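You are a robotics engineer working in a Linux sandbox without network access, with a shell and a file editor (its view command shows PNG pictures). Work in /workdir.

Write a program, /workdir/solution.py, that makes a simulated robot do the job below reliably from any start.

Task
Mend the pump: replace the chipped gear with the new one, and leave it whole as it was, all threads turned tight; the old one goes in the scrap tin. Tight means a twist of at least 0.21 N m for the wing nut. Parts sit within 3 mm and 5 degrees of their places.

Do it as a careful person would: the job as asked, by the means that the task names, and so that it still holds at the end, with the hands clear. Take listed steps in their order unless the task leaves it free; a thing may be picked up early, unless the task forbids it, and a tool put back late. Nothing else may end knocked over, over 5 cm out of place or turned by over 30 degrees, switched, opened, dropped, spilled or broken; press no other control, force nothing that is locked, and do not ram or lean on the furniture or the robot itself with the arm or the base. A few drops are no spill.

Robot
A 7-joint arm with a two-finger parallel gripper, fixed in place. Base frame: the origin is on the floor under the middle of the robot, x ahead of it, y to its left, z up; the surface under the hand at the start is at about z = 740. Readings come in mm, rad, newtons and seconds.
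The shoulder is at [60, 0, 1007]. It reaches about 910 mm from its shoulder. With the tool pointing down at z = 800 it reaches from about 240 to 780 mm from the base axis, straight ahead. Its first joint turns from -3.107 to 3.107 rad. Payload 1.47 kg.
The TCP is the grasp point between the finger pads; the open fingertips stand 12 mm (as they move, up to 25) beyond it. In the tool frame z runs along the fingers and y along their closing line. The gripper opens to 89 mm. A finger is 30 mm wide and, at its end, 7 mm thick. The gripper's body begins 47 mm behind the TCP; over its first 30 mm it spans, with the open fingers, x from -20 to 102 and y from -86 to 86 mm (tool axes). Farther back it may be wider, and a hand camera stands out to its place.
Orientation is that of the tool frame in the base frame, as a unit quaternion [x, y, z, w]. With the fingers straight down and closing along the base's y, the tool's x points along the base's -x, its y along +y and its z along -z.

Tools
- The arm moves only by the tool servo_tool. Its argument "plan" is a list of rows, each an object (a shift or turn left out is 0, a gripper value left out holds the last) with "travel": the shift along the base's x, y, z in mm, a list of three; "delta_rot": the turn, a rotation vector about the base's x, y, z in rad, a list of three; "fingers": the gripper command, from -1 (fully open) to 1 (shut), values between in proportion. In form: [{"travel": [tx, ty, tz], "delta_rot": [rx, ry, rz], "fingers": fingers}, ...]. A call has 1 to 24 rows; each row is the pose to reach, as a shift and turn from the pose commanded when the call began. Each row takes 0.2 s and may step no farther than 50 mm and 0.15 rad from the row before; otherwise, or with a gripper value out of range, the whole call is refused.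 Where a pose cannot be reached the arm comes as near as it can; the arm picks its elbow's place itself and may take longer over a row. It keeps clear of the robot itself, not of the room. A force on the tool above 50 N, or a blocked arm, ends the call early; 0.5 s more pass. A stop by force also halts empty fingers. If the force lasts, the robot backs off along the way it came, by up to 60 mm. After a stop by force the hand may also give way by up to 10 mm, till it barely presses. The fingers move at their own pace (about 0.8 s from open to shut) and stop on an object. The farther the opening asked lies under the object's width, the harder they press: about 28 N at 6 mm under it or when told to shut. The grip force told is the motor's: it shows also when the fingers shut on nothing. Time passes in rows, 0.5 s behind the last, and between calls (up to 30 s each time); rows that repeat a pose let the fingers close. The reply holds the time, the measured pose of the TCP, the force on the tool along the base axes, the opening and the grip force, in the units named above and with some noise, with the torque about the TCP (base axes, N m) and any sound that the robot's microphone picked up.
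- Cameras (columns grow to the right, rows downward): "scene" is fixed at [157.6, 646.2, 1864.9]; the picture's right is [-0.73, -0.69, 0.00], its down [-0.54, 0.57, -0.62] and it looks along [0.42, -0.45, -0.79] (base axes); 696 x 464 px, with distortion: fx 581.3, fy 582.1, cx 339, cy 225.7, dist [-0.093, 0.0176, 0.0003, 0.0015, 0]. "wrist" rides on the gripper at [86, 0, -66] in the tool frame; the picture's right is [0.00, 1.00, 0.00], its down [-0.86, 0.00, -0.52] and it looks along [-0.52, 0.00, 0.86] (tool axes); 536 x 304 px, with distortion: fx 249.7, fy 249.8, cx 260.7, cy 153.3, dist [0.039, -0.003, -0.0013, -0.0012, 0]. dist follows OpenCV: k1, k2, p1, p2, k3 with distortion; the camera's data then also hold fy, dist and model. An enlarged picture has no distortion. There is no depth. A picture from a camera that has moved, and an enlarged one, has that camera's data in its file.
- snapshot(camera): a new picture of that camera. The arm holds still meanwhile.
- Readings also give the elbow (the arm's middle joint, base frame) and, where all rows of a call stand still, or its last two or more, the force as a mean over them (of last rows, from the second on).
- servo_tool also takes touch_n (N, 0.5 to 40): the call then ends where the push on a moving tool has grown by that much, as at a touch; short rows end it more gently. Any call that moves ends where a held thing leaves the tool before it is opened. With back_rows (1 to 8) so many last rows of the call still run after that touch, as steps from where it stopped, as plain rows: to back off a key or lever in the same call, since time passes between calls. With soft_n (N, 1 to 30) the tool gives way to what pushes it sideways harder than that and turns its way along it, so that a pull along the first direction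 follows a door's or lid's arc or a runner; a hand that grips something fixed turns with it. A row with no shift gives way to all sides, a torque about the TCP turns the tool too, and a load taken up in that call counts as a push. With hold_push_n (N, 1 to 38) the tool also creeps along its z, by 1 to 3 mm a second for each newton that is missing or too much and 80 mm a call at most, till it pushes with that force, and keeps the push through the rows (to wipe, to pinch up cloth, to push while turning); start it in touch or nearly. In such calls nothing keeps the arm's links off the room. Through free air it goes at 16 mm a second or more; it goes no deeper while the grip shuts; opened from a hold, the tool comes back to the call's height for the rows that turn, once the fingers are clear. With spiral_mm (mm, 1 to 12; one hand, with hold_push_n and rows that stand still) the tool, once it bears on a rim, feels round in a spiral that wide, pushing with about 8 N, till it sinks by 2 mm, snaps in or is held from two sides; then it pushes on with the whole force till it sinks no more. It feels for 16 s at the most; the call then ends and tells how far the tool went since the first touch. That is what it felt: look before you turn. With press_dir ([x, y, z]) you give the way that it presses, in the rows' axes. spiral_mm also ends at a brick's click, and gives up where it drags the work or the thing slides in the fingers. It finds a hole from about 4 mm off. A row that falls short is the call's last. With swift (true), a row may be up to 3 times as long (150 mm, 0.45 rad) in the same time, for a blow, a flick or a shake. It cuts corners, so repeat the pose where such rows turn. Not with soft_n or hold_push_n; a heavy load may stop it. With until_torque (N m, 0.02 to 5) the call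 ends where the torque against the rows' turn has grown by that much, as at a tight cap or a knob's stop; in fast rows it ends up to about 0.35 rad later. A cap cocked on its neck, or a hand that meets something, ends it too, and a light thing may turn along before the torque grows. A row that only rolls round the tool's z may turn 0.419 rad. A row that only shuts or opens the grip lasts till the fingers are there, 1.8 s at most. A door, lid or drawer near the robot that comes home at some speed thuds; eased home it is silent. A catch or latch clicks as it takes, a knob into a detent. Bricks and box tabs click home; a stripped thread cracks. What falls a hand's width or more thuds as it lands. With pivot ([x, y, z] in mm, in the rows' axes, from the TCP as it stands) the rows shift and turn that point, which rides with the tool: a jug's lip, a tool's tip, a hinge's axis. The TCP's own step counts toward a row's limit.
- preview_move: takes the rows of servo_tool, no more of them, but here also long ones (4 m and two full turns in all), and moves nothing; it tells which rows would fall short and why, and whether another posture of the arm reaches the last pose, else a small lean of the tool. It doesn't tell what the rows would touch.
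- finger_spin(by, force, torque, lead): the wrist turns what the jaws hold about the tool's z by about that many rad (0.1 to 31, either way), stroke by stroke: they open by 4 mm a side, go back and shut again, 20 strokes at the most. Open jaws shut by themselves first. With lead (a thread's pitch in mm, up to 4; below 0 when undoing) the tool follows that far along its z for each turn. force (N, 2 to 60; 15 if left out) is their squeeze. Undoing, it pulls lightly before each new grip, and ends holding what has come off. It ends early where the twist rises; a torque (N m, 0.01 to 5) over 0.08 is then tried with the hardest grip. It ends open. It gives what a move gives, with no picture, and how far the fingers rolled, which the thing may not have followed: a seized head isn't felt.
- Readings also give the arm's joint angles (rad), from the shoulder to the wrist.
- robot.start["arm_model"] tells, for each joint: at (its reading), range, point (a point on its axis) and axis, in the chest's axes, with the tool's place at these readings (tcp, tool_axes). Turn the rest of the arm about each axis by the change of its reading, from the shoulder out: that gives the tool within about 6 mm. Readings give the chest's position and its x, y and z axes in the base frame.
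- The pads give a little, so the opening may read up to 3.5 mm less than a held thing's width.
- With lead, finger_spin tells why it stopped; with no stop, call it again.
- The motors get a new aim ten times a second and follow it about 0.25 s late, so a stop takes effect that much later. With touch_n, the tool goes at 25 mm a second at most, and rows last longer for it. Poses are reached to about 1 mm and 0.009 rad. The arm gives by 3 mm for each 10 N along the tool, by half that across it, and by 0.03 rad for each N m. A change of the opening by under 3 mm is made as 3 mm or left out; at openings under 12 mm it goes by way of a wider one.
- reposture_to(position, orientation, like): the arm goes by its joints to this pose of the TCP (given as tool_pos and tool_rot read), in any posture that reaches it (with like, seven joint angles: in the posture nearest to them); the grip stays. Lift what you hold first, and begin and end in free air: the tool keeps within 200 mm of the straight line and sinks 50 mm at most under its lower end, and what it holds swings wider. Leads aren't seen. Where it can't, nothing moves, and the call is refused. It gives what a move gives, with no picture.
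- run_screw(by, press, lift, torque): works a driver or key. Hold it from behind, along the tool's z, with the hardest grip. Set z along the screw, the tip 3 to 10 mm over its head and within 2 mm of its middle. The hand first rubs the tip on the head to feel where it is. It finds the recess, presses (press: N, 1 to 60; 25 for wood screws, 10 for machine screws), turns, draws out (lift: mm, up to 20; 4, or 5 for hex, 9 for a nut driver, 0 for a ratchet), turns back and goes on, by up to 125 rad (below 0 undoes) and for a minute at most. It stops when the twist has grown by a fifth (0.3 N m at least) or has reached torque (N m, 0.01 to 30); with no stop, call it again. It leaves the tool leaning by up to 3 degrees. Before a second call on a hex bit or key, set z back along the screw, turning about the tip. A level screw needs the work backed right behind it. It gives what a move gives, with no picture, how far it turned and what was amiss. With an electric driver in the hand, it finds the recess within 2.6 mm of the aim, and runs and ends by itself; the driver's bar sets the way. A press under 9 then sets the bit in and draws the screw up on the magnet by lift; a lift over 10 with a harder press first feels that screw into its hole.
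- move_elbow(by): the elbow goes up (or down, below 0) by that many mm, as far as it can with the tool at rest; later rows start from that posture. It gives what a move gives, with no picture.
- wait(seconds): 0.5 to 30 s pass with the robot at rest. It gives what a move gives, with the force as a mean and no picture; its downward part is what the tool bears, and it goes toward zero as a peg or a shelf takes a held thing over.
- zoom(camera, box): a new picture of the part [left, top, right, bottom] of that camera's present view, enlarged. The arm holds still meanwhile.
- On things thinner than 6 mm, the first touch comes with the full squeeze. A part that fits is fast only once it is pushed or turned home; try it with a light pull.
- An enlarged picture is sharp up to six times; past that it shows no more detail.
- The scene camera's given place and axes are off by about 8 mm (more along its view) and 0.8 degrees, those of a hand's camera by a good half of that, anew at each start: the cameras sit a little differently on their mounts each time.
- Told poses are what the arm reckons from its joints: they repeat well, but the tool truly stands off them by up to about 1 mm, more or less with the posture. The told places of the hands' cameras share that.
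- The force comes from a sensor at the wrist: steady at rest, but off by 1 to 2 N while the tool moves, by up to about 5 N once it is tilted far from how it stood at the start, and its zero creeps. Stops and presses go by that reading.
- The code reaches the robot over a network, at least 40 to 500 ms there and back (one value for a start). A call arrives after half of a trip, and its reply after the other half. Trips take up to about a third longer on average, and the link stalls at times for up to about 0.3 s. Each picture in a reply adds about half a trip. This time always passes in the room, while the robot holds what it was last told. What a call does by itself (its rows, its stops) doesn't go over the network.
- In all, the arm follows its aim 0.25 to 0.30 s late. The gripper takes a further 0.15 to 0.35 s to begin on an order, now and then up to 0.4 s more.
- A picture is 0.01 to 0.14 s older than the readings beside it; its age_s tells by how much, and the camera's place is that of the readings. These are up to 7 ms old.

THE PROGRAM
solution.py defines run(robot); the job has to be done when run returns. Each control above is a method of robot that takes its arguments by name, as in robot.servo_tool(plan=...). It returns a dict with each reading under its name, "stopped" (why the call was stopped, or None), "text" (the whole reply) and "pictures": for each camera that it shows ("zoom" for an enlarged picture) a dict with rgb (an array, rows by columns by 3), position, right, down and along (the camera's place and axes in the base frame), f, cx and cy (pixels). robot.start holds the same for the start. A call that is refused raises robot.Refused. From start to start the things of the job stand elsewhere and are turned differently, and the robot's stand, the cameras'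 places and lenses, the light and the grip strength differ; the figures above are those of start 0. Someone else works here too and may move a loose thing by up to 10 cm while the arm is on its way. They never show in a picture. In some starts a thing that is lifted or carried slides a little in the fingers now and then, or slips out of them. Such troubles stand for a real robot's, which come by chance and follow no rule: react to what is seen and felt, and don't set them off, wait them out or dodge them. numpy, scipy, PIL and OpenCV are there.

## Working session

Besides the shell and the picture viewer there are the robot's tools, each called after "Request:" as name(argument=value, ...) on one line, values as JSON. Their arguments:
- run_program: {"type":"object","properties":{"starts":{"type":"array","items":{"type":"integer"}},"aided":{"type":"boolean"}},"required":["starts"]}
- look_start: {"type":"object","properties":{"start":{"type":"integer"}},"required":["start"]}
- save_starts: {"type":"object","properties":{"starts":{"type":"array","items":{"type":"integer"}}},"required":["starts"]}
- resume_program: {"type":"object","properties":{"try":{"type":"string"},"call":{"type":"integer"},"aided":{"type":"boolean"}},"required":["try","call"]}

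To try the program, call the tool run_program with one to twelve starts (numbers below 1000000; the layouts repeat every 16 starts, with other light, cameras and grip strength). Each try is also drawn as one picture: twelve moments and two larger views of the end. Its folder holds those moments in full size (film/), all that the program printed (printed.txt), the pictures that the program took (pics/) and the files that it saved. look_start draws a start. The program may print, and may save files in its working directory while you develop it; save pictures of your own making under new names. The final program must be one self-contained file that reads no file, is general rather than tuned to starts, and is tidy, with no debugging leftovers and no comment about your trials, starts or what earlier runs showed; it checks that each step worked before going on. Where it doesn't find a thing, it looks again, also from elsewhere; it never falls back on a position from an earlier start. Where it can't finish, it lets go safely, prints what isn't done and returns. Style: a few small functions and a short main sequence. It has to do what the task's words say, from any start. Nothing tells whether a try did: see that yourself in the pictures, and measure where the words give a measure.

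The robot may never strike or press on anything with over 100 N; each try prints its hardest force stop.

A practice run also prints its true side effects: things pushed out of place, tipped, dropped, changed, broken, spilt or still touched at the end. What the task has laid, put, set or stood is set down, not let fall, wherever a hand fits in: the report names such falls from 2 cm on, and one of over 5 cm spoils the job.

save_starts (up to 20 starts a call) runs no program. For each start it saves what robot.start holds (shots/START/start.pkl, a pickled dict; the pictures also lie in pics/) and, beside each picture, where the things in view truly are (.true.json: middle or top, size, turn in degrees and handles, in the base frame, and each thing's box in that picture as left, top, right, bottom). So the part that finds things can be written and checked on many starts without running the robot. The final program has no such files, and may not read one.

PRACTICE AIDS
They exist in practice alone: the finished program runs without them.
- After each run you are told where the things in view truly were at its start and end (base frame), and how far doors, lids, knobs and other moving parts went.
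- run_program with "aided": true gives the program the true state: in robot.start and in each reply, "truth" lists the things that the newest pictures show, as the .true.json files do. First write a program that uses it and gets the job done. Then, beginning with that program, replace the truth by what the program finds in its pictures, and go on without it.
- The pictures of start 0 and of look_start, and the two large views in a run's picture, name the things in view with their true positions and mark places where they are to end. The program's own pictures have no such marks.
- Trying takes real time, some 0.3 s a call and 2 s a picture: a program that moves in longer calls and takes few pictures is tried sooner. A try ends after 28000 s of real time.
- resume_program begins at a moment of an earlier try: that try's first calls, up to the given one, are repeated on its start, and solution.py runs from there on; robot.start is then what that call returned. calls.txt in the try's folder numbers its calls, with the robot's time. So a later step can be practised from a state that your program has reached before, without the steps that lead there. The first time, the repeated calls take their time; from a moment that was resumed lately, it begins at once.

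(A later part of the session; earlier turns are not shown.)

```bash
cd /workdir; f=runs/038_start109/log.txt; n=$(grep -n "is stuck" $f | head -1 | cut -d: -f1); sed -n "$((n-22)),$((n+3))p" $f | grep -v zoom | sed -E 's/ j .*//' | cut -c1-230; echo; for s in 104 105 109; do grep -E "STAGED|PUMP" runs/038_start$s/log.txt | awk '/PUMP/{printf "(%s %s %s) ", $4,$5,$8} /STAGED/{printf "| "}'; echo; done
```

```text
    REFINE1f 0.47 pump at [734.5 131.2 783. ] yaw 90.4 tilt 0.0 | err [-0.5  1.2 -1. ] yaw -90.0 tilt 0
    PUMP pump at [734.5 131.2 783. ] yaw 90.4 tilt 0.0 | err [-0.5  1.2 -1. ] yaw -90.0 tilt 0 [-2.2  4.  13. ] gear 0.0
#162   323.9; p: [715.3, 179.1, 971.5]; F: [-0.1, 0.2, 0.6]; T: [-0.03, -0.01, 0.01]; gap: 88.8; gf: 0.1 yaw -90 lean 0
    REFINE1 0.64 wing nut at [734.1 184.9 821.7] yaw 119.7 tilt 0.0 | err [-0.9  2.9  2.7] yaw -61.0 tilt 0
    RECOG 0.64 wing nut [734. 185. 812.] [(0.64, 0), (0.5, 177), (0.36, 47), (0.22, 49)] 0.8s wing nut at [734.1 184.9 821.7] yaw 119.7 tilt 0.0 | err [-0.9  2.9  2.7] yaw -61.0 tilt 0
    REFINE1 0.23 wing nut at [734.3 184.8 830.8] yaw 38.2 tilt 177.1 | err [-0.7  2.8 11.8] yaw -61.0 tilt 0
    GRIP proper w 3.2 tip [-0. -0. 11.] line [-0. -1.  0.] lean 0 0.0s
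#164   328.3; p: [728.8, 184.0, 918.0]; F: [-0.1, 0.2, 0.4]; T: [-0.03, -0.03, 0.01]; gap: 19.2; gf: 0.0 yaw -60 lean 0
#165   330.0; p: [734.9, 184.8, 883.9]; F: [0.0, 0.0, 0.4]; T: [0.0, -0.01, 0.01]; gap: 19.2; gf: 0.1 yaw -60 lean 0
    REFINE2 0.54 wing nut at [734.4 183.7 819. ] yaw 119.8 tilt 0.0 | err [-0.6  1.7  0. ] yaw -61.0 tilt 0
    RECOG 0.55 wing nut [734. 185. 813.] [(0.55, 0), (0.55, 0), (0.4, 178), (0.37, 178)] 0.9s wing nut at [734.6 183.3 818.3] yaw 119.8 tilt 0.0 | err [-0.4  1.3 -0.7] yaw -61.0 tilt 0
    REFINE1 0.20 wing nut at [735.1 182.8 825.5] yaw -16.2 tilt 178.1 | err [0.1 0.8 6.5] yaw -61.0 tilt 0
#167   332.3; p: [734.9, 183.7, 871.3]; F: [0.2, 0.2, 0.5]; T: [-0.03, 0.02, 0.01]; gap: 19.2; gf: 0.0 yaw -60 lean 0
#168  {'touch_n': 5} 335.0; p: [735.1, 183.7, 846.6]; F: [0.1, 0.2, 0.4]; T: [-0.04, 0.01, 0.02]; gap: 19.2; gf: 0.0 yaw -60 lean 0
#169   336.3; p: [734.7, 183.4, 846.4]; F: [-1.3, -0.5, 0.4]; T: [-0.05, 0.06, 0.04]; gap: 3.1; gf: 25.0 yaw -60 lean 0
#170   337.6; p: [734.6, 183.3, 849.5]; F: [0.2, 0.1, 0.3]; T: [-0.02, 0.02, 0.0]; gap: 3.1; gf: 25.6 yaw -60 lean 0
#171   338.5; p: [734.6, 183.3, 846.4]; F: [-0.3, 0.0, 0.4]; T: [-0.03, 0.01, 0.02]; gap: 3.1; gf: 25.7 yaw -60 lean 0
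#172  {'touch_n': 12} 339.8; p: [733.8, 183.3, 846.0]; F: [0.8, 0.7, -1.6]; T: [-0.05, 0.01, 0.01]; gap: 3.1; gf: 25.3; stopped in row 3: touch; online yaw -60 lean 0
#173  {'touch_n': 20} 340.8; p: [733.8, 183.3, 846.0]; F: [-2.3, -0.7, -1.4]; T: [-0.05, 0.05, 0.02]; gap: 3.1; gf: 25.2 yaw -60 lean 0
#174   342.6; p: [734.5, 183.5, 882.5]; F: [-0.2, 0.4, 0.4]; T: [-0.06, -0.03, 0.01]; gap: 18.7; gf: 0.0 yaw -60 lean 0
!! Setback: the wing nut is stuck.
#175   344.6; p: [729.7, 182.2, 922.8]; F: [-0.2, 0.0, 0.0]; T: [0.0, -0.04, 0.0]; gap: 34.8; gf: 0.0 yaw -60 lean 0
#176   347.1; p: [734.8, 131.6, 906.6]; F: [0.1, 0.1, 0.5]; T: [-0.01, 0.01, 0.01]; gap: 88.8; gf: 0.2 yaw -51 lean 0

([635.5 280.4 90.4) ([634.8 279.8 90.3) ([635. 279.9 90.3) ([635.2 280.2 90.3) | ([635.4 280.1 90.0) | ([635.4 279.9 90.1) ([635.3 280.5 90.4) | ([635.4 280.4 90.4) | ([635.2 280.4 90.4) ([635.2 280.5 90.6) ([635.2 280.8 90.6) ([634.7 280.8 90.7) 
([584.7 129.8 90.1) ([584.2 129.6 90.2) ([584.2 129.7 90.1) ([584.3 129.8 90.0) | ([584.2 129.8 90.1) | ([584.1 129.9 90.0) ([584.1 129.7 90.2) | ([583.7 129.4 90.0) | ([583.7 129.6 89.9) ([583.5 129.4 89.8) ([582.9 129.6 90.3) ([582.3 129.7 90.7) 
([734.8 131.4 yaw) ([734.4 131. yaw) ([734.7 130.9 yaw) ([734.5 130.9 yaw) | ([734.8 131.3 yaw) | ([734.5 131.2 yaw) ([733.9 131.5 yaw) ([734.5 131.4 yaw) | ([734.4 131.5 yaw) | ([734.3 131.7 yaw) ([734.4 131.3 yaw) ([734.3 131.6 yaw) ([734. 132. 91.1) 
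```

```bash
cd /workdir; wc -l src/*.py; cat src/skills.py
```

```text
  251 src/finding.py
  171 src/geom.py
  144 src/hand.py
  150 src/job.py
  102 src/parts.py
  366 src/skills.py
  232 src/vision.py
 1416 total
from finding import *


# ---------------------------------------------------------------- choosing a pose for the hand

SPARE = 16                                      # how much wider than a part the fingers open
ROUGH = 100                                     # what it costs to fetch a part first and grip it anew

Plan = namedtuple("Plan", "cost goal width")


def hand_boxes(width):
    """Low and high corners of the room that one half of the hand needs to shut on that width, in the tool frame."""
    shut, wide, tip = width / 2, (width + SPARE) / 2, reach(width)
    return np.array([[(-15, shut, tip - 12), (15, wide + 7, tip)], [(-15, shut, tip - 40), (15, wide + 14, tip - 12)],
                     [(-20, shut, -47), (20, wide + 40, tip - 40)], [(-20, -1, -77), (102, 86, -47)],
                     [(-50, -1, -300), (105, 86, -77)]])


def hand_corners(width):
    corners = np.array([corner for low, high in hand_boxes(width) for corner in product(*zip(low, high))])
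    return np.vstack([corners, corners * [1, -1, 1]])


def strain(bench, part, goal):
    """What it costs the arm to get there. A state that was tried before costs more."""
    lean, twist = np.hypot(*goal[4:]), goal[3] - bearing(goal) + PI
    if overreach(goal) > 0 or lean > 1.25 or abs(twist) > 2.85 - lean:
        return np.inf
    return (3 * abs(wrap(goal[3] - bench.side(part))) + 100 * max(lean - 0.6, 0) * abs(np.cos(twist))
            + 10 * max(overreach(backed(goal, 45)) - 10, 0)
            + sum(100 * np.exp(-distance(goal, other) / 15) for other in bench.tried))


def crowding(tool, width, obstacles, solids, floor):
    """What it costs for the hand to come so near to the obstacles' points, the solids and the floor."""
    boxes, corners = hand_boxes(width), carry(tool, hand_corners(width))
    if corners[:, 2].min() < floor:
        return np.inf
    local = carry(inverse(tool), obstacles)
    local[:, 1] = abs(local[:, 1])
    clear = np.maximum(boxes[:, 0] - local[:, None], local[:, None] - boxes[:, 1]).max(2).min(1)
    inside = sum(shape.contains(carry(inverse(where), corners)).sum() for shape, where in solids)
    return 0.2 * (np.maximum(3 - clear, 0) ** 2).sum() + 10 * (clear < 0).sum() + 40 * inside + ROUGH * (inside > 0)


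def easiest(bench, part, options, floor):
    """Of the (cost, tool pose, width) options the one that the arm reaches best without touching anything."""
    board, best = [] if bench.held else bench.board, Plan(np.inf, None, None)
    obstacles = np.vstack([carry(at, shape.points[::2]) for shape, at in bench.things(part) + board] + bench.bumps)
    for cost, tool, width in sorted(options, key=lambda option: option[0]):
        if cost >= best.cost:
            break
        goal = wound(state_of(tool, 0))
        cost += strain(bench, part, goal)
        if cost < best.cost:
            cost += crowding(tool, width, obstacles, [(BODY, bench.pump.pose), *board], floor)
        if cost < best.cost:
            best = Plan(cost, goal, width)
    return best


def goal_of(plan, part):
    if plan.goal is None:
        raise Setback(f"the hand can't get there with the {part.name}")
    return plan.goal


def grips_from_top(bench, part):
    """Along the axis of a part that stands. Far out the hand has to lean, which it can do about its closing line."""
    tips, width, pitches = part.rest.waist, part.rest.width, (0, -0.25, 0.25, -0.5, 0.5)
    if on_stud(bench, part):
        tips, pitches = wing_grip(bench, part) - part.pose[2, 3], [0]
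    for spin, pitch in product((0, PI) if part.period > 1 else np.arange(20) * PI / 10, pitches):
        yield 60 * abs(pitch), (part.pose @ pose(UP * (tips + 7 * abs(pitch)), spin) @ pose(turn=(0, pitch, 0))
                                @ pose((-8 * np.sign(pitch), 0, reach(width))) @ FLIP), width


def grips_from_side(bench, part):
    """Across the axis of a tumbled part, leaning towards its top, so that the hand can then stand it up."""
    rest, axis, waist = part.rest, part.pose[:3, 2], carry(part.pose, UP * part.rest.waist)
    line = part.pose[:3, 0] if rest.tilt == 180 else axis
    spins = np.arange(12) * PI / 6 if rest.tilt == 180 and not part.period else (0, PI)
    pitches = np.arange(-0.5, 1.1 if part is bench.cover else 0.3, 0.25)
    for spin, pitch, aside, depth in product(spins, pitches, (6, 2), range(rest.depth, 9)):
        tool = (pose(waist, np.arctan2(line[1], line[0]) + spin) @ pose(turn=(0, pitch, 0)) @ FLIP
                @ pose((aside, 0, depth - reach(rest.width))))
        left = np.arctan2(axis @ tool[:3, 0], -axis @ tool[:3, 2])      # only the long cover can be turned either way
        gain = tilt_of(part.pose) - (abs(left) if part is bench.cover else left % (2 * PI))
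        cost = 400 * abs(axis @ tool[:3, 1]) - (90 if rest.tilt > 90 else 30) * gain - 1.5 * depth - aside
        yield cost, tool, rest.width


def rough_grips(part):
    """From any side, on whatever of the part gets between the pads, best where they meet it face to face."""
    points, line = carry(part.pose, part.shape.points), part.pose[:3, 0 if part.period > 1 else 2]
    for spin, pitch, aside in product(np.arange(24) * PI / 12, np.arange(-3, 4) * 0.3, (0, -10, 10)):
        frame = (pose(part.middle, np.arctan2(line[1], line[0]) + spin) @ pose(turn=(0, pitch, 0)) @ FLIP
                 @ pose((aside, 0, 0)))
        local = carry(inverse(frame), points)
        local = local[abs(local[:, 0]) < 15]
        for tip in local[:, 2].min() + np.array([6, 9, 12, 16, 22, 30]):
            caught = local[local[:, 2] < tip]
            low, high = caught[:, 1].min(), caught[:, 1].max()
            ends = np.array([caught[abs(caught[:, 1] - y) < 0.7].mean(0) for y in (low, high)])
            margin, width = min(tip - ends[:, 2].max(), 15 - abs(ends[:, 0]).max()), high - low
            if 2 < width < 89 - SPARE:
                cost = 20 * max(5 - margin, 0) + 150 * np.hypot(*(ends[0] - ends[1])[::2]) / width + 40 * abs(pitch)
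                yield ROUGH + cost + abs(aside), frame @ pose((0, (low + high) / 2, tip - reach(width))), width


def plan_grip(bench, part):
    """Settle how to grip the part where it is, and return the hand's state for that."""
    floor = part.shape.lowest(part.pose)
    plan = proper = easiest(bench, part, (grips_from_side if part.tumbled else grips_from_top)(bench, part), floor)
    if proper.cost > ROUGH and not part.seated and not on_stud(bench, part):
        plan = min(proper, easiest(bench, part, rough_grips(part), floor), key=lambda plan: plan.cost)
    bench.tried.append(goal_of(plan, part))
    part.width, part.rough = plan.width, plan is not proper
    return plan.goal


def plan_rest(bench, spots, tilt):
    """The hand's state for setting the held part on one of the spots, as near to the tilt (degrees) as it goes."""
    part, held, options = bench.held, FLIP @ bench.in_hand, []
    corners, upright = hand_corners(part.width), -np.arctan2(held[0, 2], held[2, 2])
    for pitch in np.arange(-12, 13) / 10 + wrap(upright, 0.1):
        tool = pose(turn=(0, pitch, 0)) @ FLIP
        lying = tool @ bench.in_hand
        drop = max(part.shape.lowest(lying) + 0.5 - carry(tool, corners)[:, 2].min(), 0)
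        tool[:3, 3] = np.r_[-part.shape.middle(lying)[:2], drop - part.shape.lowest(lying)]
        cost = 20 * abs(pitch) + 3 * drop + (0 if tilt is None else 80 * abs(tilt_of(lying) - np.radians(tilt)))
        options += [(cost + 0.1 * apart(spot, spots[0]), pose(spot, yaw + yaw_of(bench.pump.pose)) @ tool, part.width)
                    for spot, yaw in product(spots, np.arange(12) * PI / 6) if drop < 12]
    return goal_of(easiest(bench, part, options, spots[0][2]), part)


# ---------------------------------------------------------------- taking and putting down

def feel_obstacle(bench):
    """Press a little on what has stopped a fingertip, tell from the torque where that is, and draw back."""
    hand, before = bench.hand, bench.hand.reading
    for _ in range(2):
        hand.move(backed(hand.aim, -3), settle=2)
        force, torque = (np.subtract(hand.reading[key], before[key]) for key in ("ft_force", "wrist_torque"))
        if force @ force > 20:
            x, y, _ = np.cross(force, 1000 * torque) @ hand.tool[:3, :3] / (force @ force)
            bench.bumps.append(carry(hand.tool, (x, y, reach(hand.gap))) + lathe((3, 0), (7, 0), (5, -4)))
            break
    hand.move(backed(hand.aim, 22))


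def grasp(bench, part):
    """Look at the part from above and again from close by, and shut the fingers on it."""
    far = bench.find(part)
    goal, before = plan_grip(bench, part), part.pose
    clear = max(part.shape.highest(part.pose) - backed(goal, -reach(part.width))[2] + 10, 24)
    bench.travel(drawn_in(backed(goal, clear + 45)), part.width + SPARE)
    bench.move(backed(goal, clear + 10))
    seen = bench.sight(part, FAIR, far)
    change, shift = part.pose @ inverse(before), part.middle - part.shape.middle(before)
    if not seen or np.linalg.norm(shift) > 12 or Rotation.from_matrix(change[:3, :3]).magnitude() > 0.35:
        raise Setback(f"the {part.name} has moved")
    goal = goal + np.r_[shift, 0, 0, 0] if part.tumbled or part.rough else state_of(change @ tool_pose(goal), goal[3])
    graze = 2 * (part.tumbled and backed(goal, -reach(part.width))[2] < part.shape.lowest(part.pose) + 2)
    bench.move(backed(goal, clear))
    if bench.move(raised(goal, -graze), step=5, settle=1, touch_n=5) and distance(bench.hand.now, goal) > 3:
        feel_obstacle(bench)
        raise Setback(f"something is in the way at the {part.name}")
    bench.move(0)
    if abs(bench.hand.gap - part.width) > (0.4 * part.width if part.rough else 2.5):
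        raise Setback(f"the fingers missed the {part.name}")


def take(bench, part):
    """Grip the part, free it and lift it."""
    grasp(bench, part)
    if on_stud(bench, part):
        unscrew(bench, part)
    start, rise = bench.hand.aim, 8 + part.slide * bench.at_seat(part, part.pose)
    bench.in_hand = inverse(bench.hand.tool) @ part.pose
    if not part.rough:
        bench.in_hand[1, 3] = 0                 # the fingers have centred it
    bench.held, part.seated = part, False
    if bench.move(raised(start, rise), step=5, touch_n=30 if part is bench.cap else 12):
        bench.move(start, step=3, touch_n=20)
        let_go(bench)
        raise Setback(f"the {part.name} is stuck")
    bench.move(drawn_in(raised(bench.hand.aim, 25)))
    bench.inspect()


def held_straight(bench):
    return not bench.held.rough and tilt_of(FLIP @ bench.in_hand) < 0.12


def let_go(bench):
    part = bench.held
    part.pose = bench.hand.tool @ bench.in_hand
    part.felt, bench.held = held_straight(bench) and tilt_of(part.pose) < 0.08, None
    bench.move(bench.hand.gap + SPARE, bench.hand.aim, backed(bench.hand.aim, 36), step=18)


def set_down(bench, spots, tilt=None):
    """Lower the held part on one of the spots till it touches, and let go."""
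    goal = plan_rest(bench, spots, tilt)
    bench.travel(drawn_in(raised(goal, 45)))
    bench.move(raised(goal, 18))
    if not bench.move(raised(goal, -22), step=3, touch_n=3):
        raise Setback("there is nothing to set it on")
    let_go(bench)


def park(bench):
    """Set the held part down on the bench: upright, or else as it lay if it was only to be fetched."""
    part = bench.held
    set_down(bench, [bench.free_spot(part)], part.rest.tilt if part.rough else part.rest.via)


# ---------------------------------------------------------------- wing nuts

THREAD = 6.3                                    # how high over its seat a nut begins to bite


def on_stud(bench, part):
    return part in bench.nuts and any(bench.at_seat(nut, part.pose) for nut in bench.nuts)


def wing_grip(bench, nut):
    """The fingertips' height on the wings of a nut on its stud: they have to shut above the stud's end."""
    return max(nut.pose[2, 3] + nut.rest.waist, bench.pump.pose[2, 3] + 65.3)


def is_fast(bench):
    """Whether what the fingers hold withstands a light pull."""
    hand, before = bench.hand, bench.hand.now[2]
    bench.move(raised(hand.aim, 3), settle=1)
    risen = hand.now[2] - before
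    bench.move(raised(hand.aim, -3))
    return risen < 1.5


def stroke(bench, nut, way, **options):
    """Turn the gripped nut by about half a turn, off (1) or on (-1), after a new grip if the wrist needs it."""
    hand = bench.hand
    end = bearing(hand.aim) - 3 + 1.6 * way
    if (end - hand.aim[3]) * way < 0.5:
        grip = state((*nut.pose[:2, 3], wing_grip(bench, nut) + reach(nut.width)), hand.aim[3])
        again = rolled(grip, -way * PI)
        bench.move(14, raised(grip, 12), raised(again, 12), again, again, 0)
        if abs(hand.gap - nut.width) > 1.5:
            raise Setback("the fingers missed the wings")
    start = hand.aim[3]
    stopped = bench.move(rolled(hand.aim, end - start), **options)
    turned = hand.aim[3] - start
    nut.pose = pose(nut.pose[:3, 3] + UP * turned / (2 * PI), yaw_of(nut.pose) + turned)      # 1 mm pitch
    return stopped


def unscrew(bench, nut):
    """Turn the gripped nut till it lifts. One that only rests on its stud would jam if it were turned off."""
    for _ in range(20):
        if nut.pose[2, 3] > (bench.pump.pose @ nut.seat)[2, 3] + 4 and not is_fast(bench):
            return
        stroke(bench, nut, 1)
    raise Setback("the wing nut doesn't come off")


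def tighten(bench):
    """Turn on in small steps till the twist is well over 0.21 N m. Returns whether it got there."""
    twists = [0.0]
    for _ in range(14):
        bench.move(rolled(bench.hand.aim, -0.05), settle=1)
        twists.append(bench.hand.reading["wrist_torque"][2])
        if min(twists[-2:]) > 0.3:
            return True
    return False


def screw_on(bench, nut):
    """Turn the held nut, which rests on its stud, down tight."""
    bench.held, nut.pose = None, bench.hand.tool @ bench.in_hand
    tight, caught = (bench.pump.pose @ nut.seat)[2, 3], False
    for _ in range(24):
        if not caught:
            nut.pose[2, 3] = tight + THREAD
        pace = 0.4 if nut.pose[2, 3] > tight + 2 else 0.2
        if stroke(bench, nut, -1, until_torque=0.15, roll=pace) and tighten(bench):
            nut.seat = pose(nut.seat[:3, 3], bench.hand.now[3] - yaw_of(bench.pump.pose))
            bench.held, bench.in_hand = nut, inverse(bench.hand.tool) @ bench.pump.pose @ nut.seat
            return
        caught = caught or is_fast(bench)
    raise Setback("the wing nut doesn't get tight")


# ---------------------------------------------------------------- fitting

def mesh(bench, view):
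    """Turn the gears' seat so that their teeth fall between those of the drive gear."""
    starts = [bench.pump.pose @ pose((18, 0, 14.3), k * PI / 20) for k in range(4)]
    fits = [fit(DRIVE, where, [view], [0.3, 0.3, 0, 0, 0, 0.2], 2)[0] for where in starts]
    drive = max(fits, key=lambda where: score(DRIVE, where, view))
    bench.old.seat = bench.new.seat = pose(bench.new.seat[:3, 3], PI / 10 - yaw_of(inverse(bench.pump.pose) @ drive))


def locate_pump(bench):
    """Look at the pump, and so at the seats of all its parts."""
    for part in bench.parts:
        if part.pose is None:                   # it has fallen, and may lie on the pump and hide it
            bench.find(part)
    pump, height = bench.pump, bench.pump.pose[2, 3]
    pump.shape = bench.assembly()
    view = bench.find(pump)
    if not pump.felt:
        pump.pose[2, 3], pump.felt = height, True
        view = bench.find(pump)
    if not bench.cover.seated:
        mesh(bench, view)
    bench.place_parts()


def push_in(bench, height):
    """Lower the held part till it rests with the hand below that height, feeling for the way if it stops above."""
    hand, part = bench.hand, bench.held
    sway = 4 / part.shape.radius

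    def arrives(slack=0.0):
        if not bench.move(raised(hand.aim, height - 14 - hand.aim[2]), step=4, touch_n=4):
            raise Setback(f"the {part.name} missed its seat")
        return hand.now[2] < height + slack

    arrives()                                   # a first stop may be no more than a jolt
    if arrives():
        return
    for _ in range(2):
        bench.move(settle=2, hold_push_n=8, spiral_mm=3)
        if arrives(1.5):
            return
        bench.move(rolled(hand.aim, sway), rolled(hand.aim, -sway), hand.aim, roll=sway / 4, hold_push_n=4)
        if arrives(1.5):
            return
    bench.move(raised(hand.aim, part.slide + 8), step=6)
    raise Setback(f"the {part.name} doesn't go in")


def insert(bench, part):
    """Bring the held part over its seat and slide it down."""
    proud = 8 if part in (bench.cap, *bench.nuts) else 3.5      # how high over its seat it may come to rest
    seat, above = pose(UP * proud) @ bench.pump.pose @ part.seat, 115 - proud - part.seat[2, 3]
    spins = np.arange(0, 2 * PI - 0.01, part.period if part in (bench.new, bench.cover) else PI / 10)
    options = [(0, seat @ pose(yaw=spin) @ inverse(bench.in_hand), part.width) for spin in spins]
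    goal = goal_of(easiest(bench, part, options, bench.pump.pose[2, 3]), part)
    target = tool_pose(goal) @ bench.in_hand
    bench.travel(raised(goal, above))
    bench.inspect()
    goal = state_of(target @ inverse(bench.in_hand), goal[3])
    bench.move(raised(goal, above - 5))
    push_in(bench, goal[2])


def snap_on(bench):
    """Press the cap home, harder each time, and try it with a pull."""
    for force in (10, 14, 18):
        bench.move(raised(bench.hand.aim, -30), step=2, touch_n=force)
    if not is_fast(bench):
        raise Setback("the cap doesn't hold")
```

```bash
cd /workdir; cat src/job.py src/hand.py; cat dev/drop5.py; cat dev/mk.sh
```

```text
from skills import *


# ---------------------------------------------------------------- the job

AHEAD = np.array([600.0, 150.0, 750.0])         # where the search for the pump begins


def align(shape, views, where, correction, shift):
    """Fit the pump's pose and the camera's mount to the views, starting with both shifted alike in the first view.
    Returns the poorest view's score, the pose and the mount's correction."""
    correction = correction @ pose(shift @ views[0].corrected(correction).camera[:3, :3])
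    views = [view.corrected(correction) for view in views]
    where, rest = fit(shape, pose(shift) @ where, views[1:], [5, 5, 0, 0, 0, 0.05, 6, 6, 6, 0.02, 0.02, 0.02], 10)
    return min(score(shape, where, view.corrected(rest)) for view in views), where, correction @ rest


def feel_height(bench, where):
    """Touch the cap. Returns how much higher the pump stands than at that pose."""
    top = state(carry(where, (18, 0, 107 + reach(0))), bench.hand.aim[3])
    bench.travel(raised(top, 20), 0)
    if not bench.move(raised(top, -20), step=2, touch_n=2):
        raise Setback("the pump isn't where it was seen")
    height = bench.hand.now[2] - top[2]
    bench.move(raised(top, 40))
    return height


def calibrate(bench):
    """Find the pump, and from views all round it and a touch both its place and the camera's true one."""
    pump = bench.pump
    pump.near = AHEAD
    views = [bench.find(pump)]
    for k, side in enumerate((35, -35, -35, 35)):
        yaw = bearing(pump.middle) - 0.3 - k * PI / 2
        bench.view_from(carry(pose(pump.middle, yaw), (0, side, 0)), yaw, pump.height, 10)
        views.append(bench.look(pump.middle, 75))
    fits = [align(pump.shape, views, pump.pose, pose(), shift) for shift in level([(0, 0), *circle(11, sides=6)], 0)]
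    sure, where, correction = max(fits, key=lambda found: found[0])
    if sure < FAIR:
        raise Setback("the views of the pump disagree")
    _, pump.pose, correction = align(pump.shape, views, where, correction, UP * feel_height(bench, where))
    bench.correction, pump.felt = bench.correction @ correction, True
    bench.place_parts()


def survey(bench):
    """Chart the bench before the pump, and find the board, the tin and the new gear."""
    foot, views = bench.below(bench.pump.middle), []
    before = foot - np.r_[150 * unit((foot - SHOULDER)[:2]), 0]
    for side in (130, -130):
        bench.view_from(before + [0, side, 0], bearing(before) - 0.3, 300, 70)
        views.append(bench.look())
    bench.charts = [view.overhead(before, 340, 2.0) for view in views]
    board = fit(BOARD, bench.pump.pose, views, [15, 15, 0, 0, 0, 0.05], 7)[0]
    if max(score(BOARD, board, view) for view in views) > FAIR:
        bench.board = [(BOARD, pose(-1.5 * UP) @ board)]
    for thing in (bench.tin, bench.new):
        thing.near = bench.below(carry(bench.pump.pose, (-170, 0, 0)))
        bench.find(thing)


def take_off(bench, part):
    locate_pump(bench)
    take(bench, part)
    park(bench)


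def scrap(bench, gear):
    """Stand the gear in the tin and see that it is there."""
    tin = bench.tin

    def is_in_tin():
        bench.find(gear)
        return (np.abs(carry(inverse(tin.pose), gear.middle)) < (55, 40, 35)).all()

    bench.find(tin)
    locate_pump(bench)
    if bench.setbacks > 3 and is_in_tin():
        return
    take(bench, gear)
    bench.find(tin)
    set_down(bench, [carry(tin.pose, (x, y, 4)) for x in (0, -30, 30) for y in (0, -16, 16)])
    if not is_in_tin():
        raise Setback("the chipped gear isn't in the tin")


def take_straight(bench, part):
    """Take the part, and stand it up and take it anew till it is held from its top."""
    for _ in range(4):
        take(bench, part)
        if held_straight(bench):
            return
        park(bench)
    raise Setback(f"the {part.name} doesn't stand up")


def put_on(bench, part):
    """Fit the part to the pump, make it fast, and see that it sits right."""
    locate_pump(bench)
    take_straight(bench, part)
    insert(bench, part)
    if part is bench.cap:
        snap_on(bench)
    if part in bench.nuts:
        screw_on(bench, part)
    let_go(bench)
    part.seated = True
    locate_pump(bench)
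    part.seated = bool(bench.see(part)) and bench.at_seat(part, part.pose, within=2.5)
    if not part.seated:
        raise Setback(f"the {part.name} doesn't sit right")


def free_hand(bench):
    """After a setback: put down what is held, or else open the fingers and draw them back."""
    hand = bench.hand
    if bench.held:
        park(bench)
    else:
        hand.move(min(hand.gap + SPARE, 89), hand.aim, drawn_in(backed(hand.aim, 40)))


def persist(bench, step, *arguments):
    """Do a step, again after each setback. Returns whether it worked."""
    bench.tried, bench.bumps = [], []
    for bench.setbacks in range(20):
        try:
            if bench.setbacks:
                free_hand(bench)
            step(bench, *arguments)
            return True
        except (Setback, bench.hand.robot.Refused) as setback:
            print(f"Setback: {setback}.")
    return False


def run(robot):
    bench = Bench(robot)
    bench.hand.unfold(state(HOME, 0))
    outer = [bench.cap, bench.pulley, *bench.nuts, bench.cover]
    steps = ([("find the pump", calibrate), ("find the tin and the new gear", survey)]
             + [(f"take off the {part.name}", take_off, part) for part in outer]
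             + [("put the chipped gear in the tin", scrap, bench.old)]
             + [(f"fit the {part.name}", put_on, part) for part in [bench.new, *outer[::-1]]])
    while steps and persist(bench, *steps[0][1:]):
        steps.pop(0)
    persist(bench, free_hand)
    bench.hand.move(drawn_in(raised(bench.hand.aim, 80)))
    print("Not done: " + ", ".join(step[0] for step in steps) + "." if steps else "The pump is mended.")
from parts import *


# ---------------------------------------------------------------- moving

SHOULDER = np.array([60.0, 0.0, 1007.0])


def state(at, yaw, lean=(0, 0)):
    """A pose of the hand: the TCP, the wrist's yaw (not wrapped) and the lean about x and y."""
    return np.r_[at[:3], yaw, lean[:2]].astype(float)


def tool_pose(of):
    return pose(of[:3], of[3], (*of[4:], 0)) @ FLIP


def state_of(tool, near_yaw):
    upright = tool @ FLIP
    lean = unit(np.cross(UP, upright[:3, 2])) * tilt_of(upright)
    return state(tool[:3, 3], near_yaw + wrap(yaw_of(upright) - near_yaw), lean)


def raised(of, by):
    return of + [0, 0, by, 0, 0, 0]


def rolled(of, by):
    return of + [0, 0, 0, by, 0, 0]


def backed(of, by):
    """Drawn back along the fingers."""
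    return of - np.r_[by * tool_pose(of)[:3, 2], 0, 0, 0]


def distance(one, other):
    """How far apart two states are, with turns reckoned 30 mm from the TCP."""
    return np.linalg.norm((one - other) * [1, 1, 1, 30, 30, 30])


def bearing(point):
    return np.arctan2(point[1], point[0] - SHOULDER[0])


def wound(of):
    """The same pose with its yaw in the middle of the wrist's range."""
    return rolled(of, wrap(of[3] - bearing(of) + PI) + bearing(of) - PI - of[3])


def eased(of):
    """About the same pose, with its yaw well inside the wrist's range."""
    return state(of, np.clip(wound(of)[3], bearing(of) - 5.9, bearing(of) - 0.3), of[4:])


def overreach(of):
    """By how many mm the wrist would be too far from the shoulder."""
    axis, inward = tool_pose(of)[:3, 2], SHOULDER - backed(of, 247)[:3]
    return np.linalg.norm(inward - 76 * unit(inward - axis * (axis @ inward))) - 642


def drawn_in(of):
    """Shifted towards the robot as far as it takes to reach it."""
    while overreach(of) > 0 and apart(of, SHOULDER) > 300:
        of = of - np.r_[5 * unit(of[:2] - SHOULDER[:2]), 0, 0, 0, 0]
    return of


class Hand:
    """Keeps the commanded pose and the newest readings, and cuts paths into rows."""

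    def __init__(self, robot):
        self.robot, self.reading = robot, robot.start
        self.aim = state_of(self.tool, 0.0)

    @property
    def tool(self):
        return pose(self.reading["tool_pos"], turn=Rotation.from_quat(self.reading["tool_rot"]).as_rotvec())

    @property
    def now(self):
        return state_of(self.tool, self.aim[3])

    @property
    def gap(self):
        return self.reading["finger_gap"]

    def call(self, control, **arguments):
        reply = getattr(self.robot, control)(**arguments)
        if "tool_pos" in reply:
            self.reading = reply
        return reply

    def unfold(self, goal):
        """Go to the goal with the elbow up, from where the whole bench is in reach, or else stay."""
        with suppress(self.robot.Refused):
            self.call("reposture_to", position=goal[:3].tolist(),
                      orientation=Rotation.from_matrix(tool_pose(goal)[:3, :3]).as_quat().tolist(),
                      like=[bearing(goal), 0.1, 0, 1.3, 0, 1.2, bearing(goal) - goal[3] - PI])
            self.aim = goal

    def trim(self):
        """In free air: make up for some of the level offset between aim and hand that stops leave behind."""
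        self.aim = self.aim + (self.now - self.aim) * [0.5, 0.5, 0, 0, 0, 0]

    def move(self, *path, step=40.0, roll=0.4, settle=0, **options):
        """Follow a path of hand states and finger openings (mm). Returns why it ended early, or None."""
        rows, last = [], self.aim
        for item in path:
            if np.isscalar(item):
                rows.append((last, item))
                continue
            change = item - last
            only_rolls = np.abs(np.delete(change, 3)).max() < 1e-6
            turn = (abs(change[3]) + np.hypot(*change[4:])) / (roll if only_rolls else min(roll, 0.14))
            count = int(np.ceil(max(np.linalg.norm(change[:3]) / step, turn, 1e-9)))
            rows += [(last + change * (k + 1) / count, None) for k in range(count)]
            last = item
        rows += [(last, None)] * settle
        while rows:
            count = next((k for k, (row, _) in enumerate(rows[:24]) if abs(row[3] - self.aim[3]) > 3.2), 24)
            trouble = self.send(rows[:count], options)
            if trouble:
                return trouble
            rows = rows[count:]
        return None

    def send(self, rows, options):
        back, plan = tool_pose(self.aim)[:3, :3].T, []
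        for row, gap in rows:
            plan.append({"travel": (row - self.aim)[:3].tolist(),
                         "delta_rot": Rotation.from_matrix(tool_pose(row)[:3, :3] @ back).as_rotvec().tolist()})
            if gap is not None:
                plan[-1]["fingers"] = float(np.clip(1 - 2 * gap / 89, -1, 1))
        reply = self.call("servo_tool", plan=plan, **options)
        trouble = reply["stopped"] or ("out of reach" if "out of reach" in reply["text"] else None)
        line = np.array([self.aim] + [row for row, _ in rows])
        self.aim = line[-1]
        if trouble or "hold_push_n" in options:
            self.aim = state_of(self.tool, (line[:, 3].min() + line[:, 3].max()) / 2)
        if "on the row's line" in reply["text"]:
            line = np.concatenate([np.linspace(a, b, 50) for a, b in zip(line, line[1:])])
            self.aim = line[np.linalg.norm((line - self.aim) * [1, 1, 1, 100, 100, 100], axis=1).argmin()]
        return trouble
def stage(bench, nut, lift):
    locate_pump(bench)
    grasp(bench, nut)
    if on_stud(bench, nut):
        unscrew(bench, nut)
    nut.seated = False
    bench.hand.move(raised(bench.hand.aim, lift), step=5)
    bench.hand.move(20, bench.hand.aim, bench.hand.aim, raised(bench.hand.aim, 40))
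    nut.pose, nut.near = None, bench.below(bench.hand.now)
def run(robot):
    bench = Bench(robot)
    bench.hand.unfold(state(HOME, 0))
    persist(bench, calibrate); persist(bench, survey)
    for part in (bench.cap, bench.pulley): persist(bench, take_off, part)
    for nut in bench.nuts:
        for lift in (12, 20):
            _persist(bench, stage, nut, lift); log('STAGED', lift)
        print(persist(bench, take_off, nut))
    nut = bench.nuts[0]
    def half(bench):
        locate_pump(bench); take_straight(bench, nut); insert(bench, nut)
        bench.hand.move(raised(bench.hand.aim, 10), step=5)
        bench.hand.move(20, bench.hand.aim, bench.hand.aim, raised(bench.hand.aim, 40))
        bench.held, nut.pose, nut.near = None, None, bench.below(bench.hand.now)
    persist(bench, half)
    print(persist(bench, put_on, nut))
#!/bin/sh
cd /workdir; python dev/build.py solution.py src/geom.py src/parts.py src/vision.py src/hand.py src/finding.py src/skills.py src/job.py "$@"
python -m pyflakes solution.py 2>/dev/null; wc -l solution.py
```

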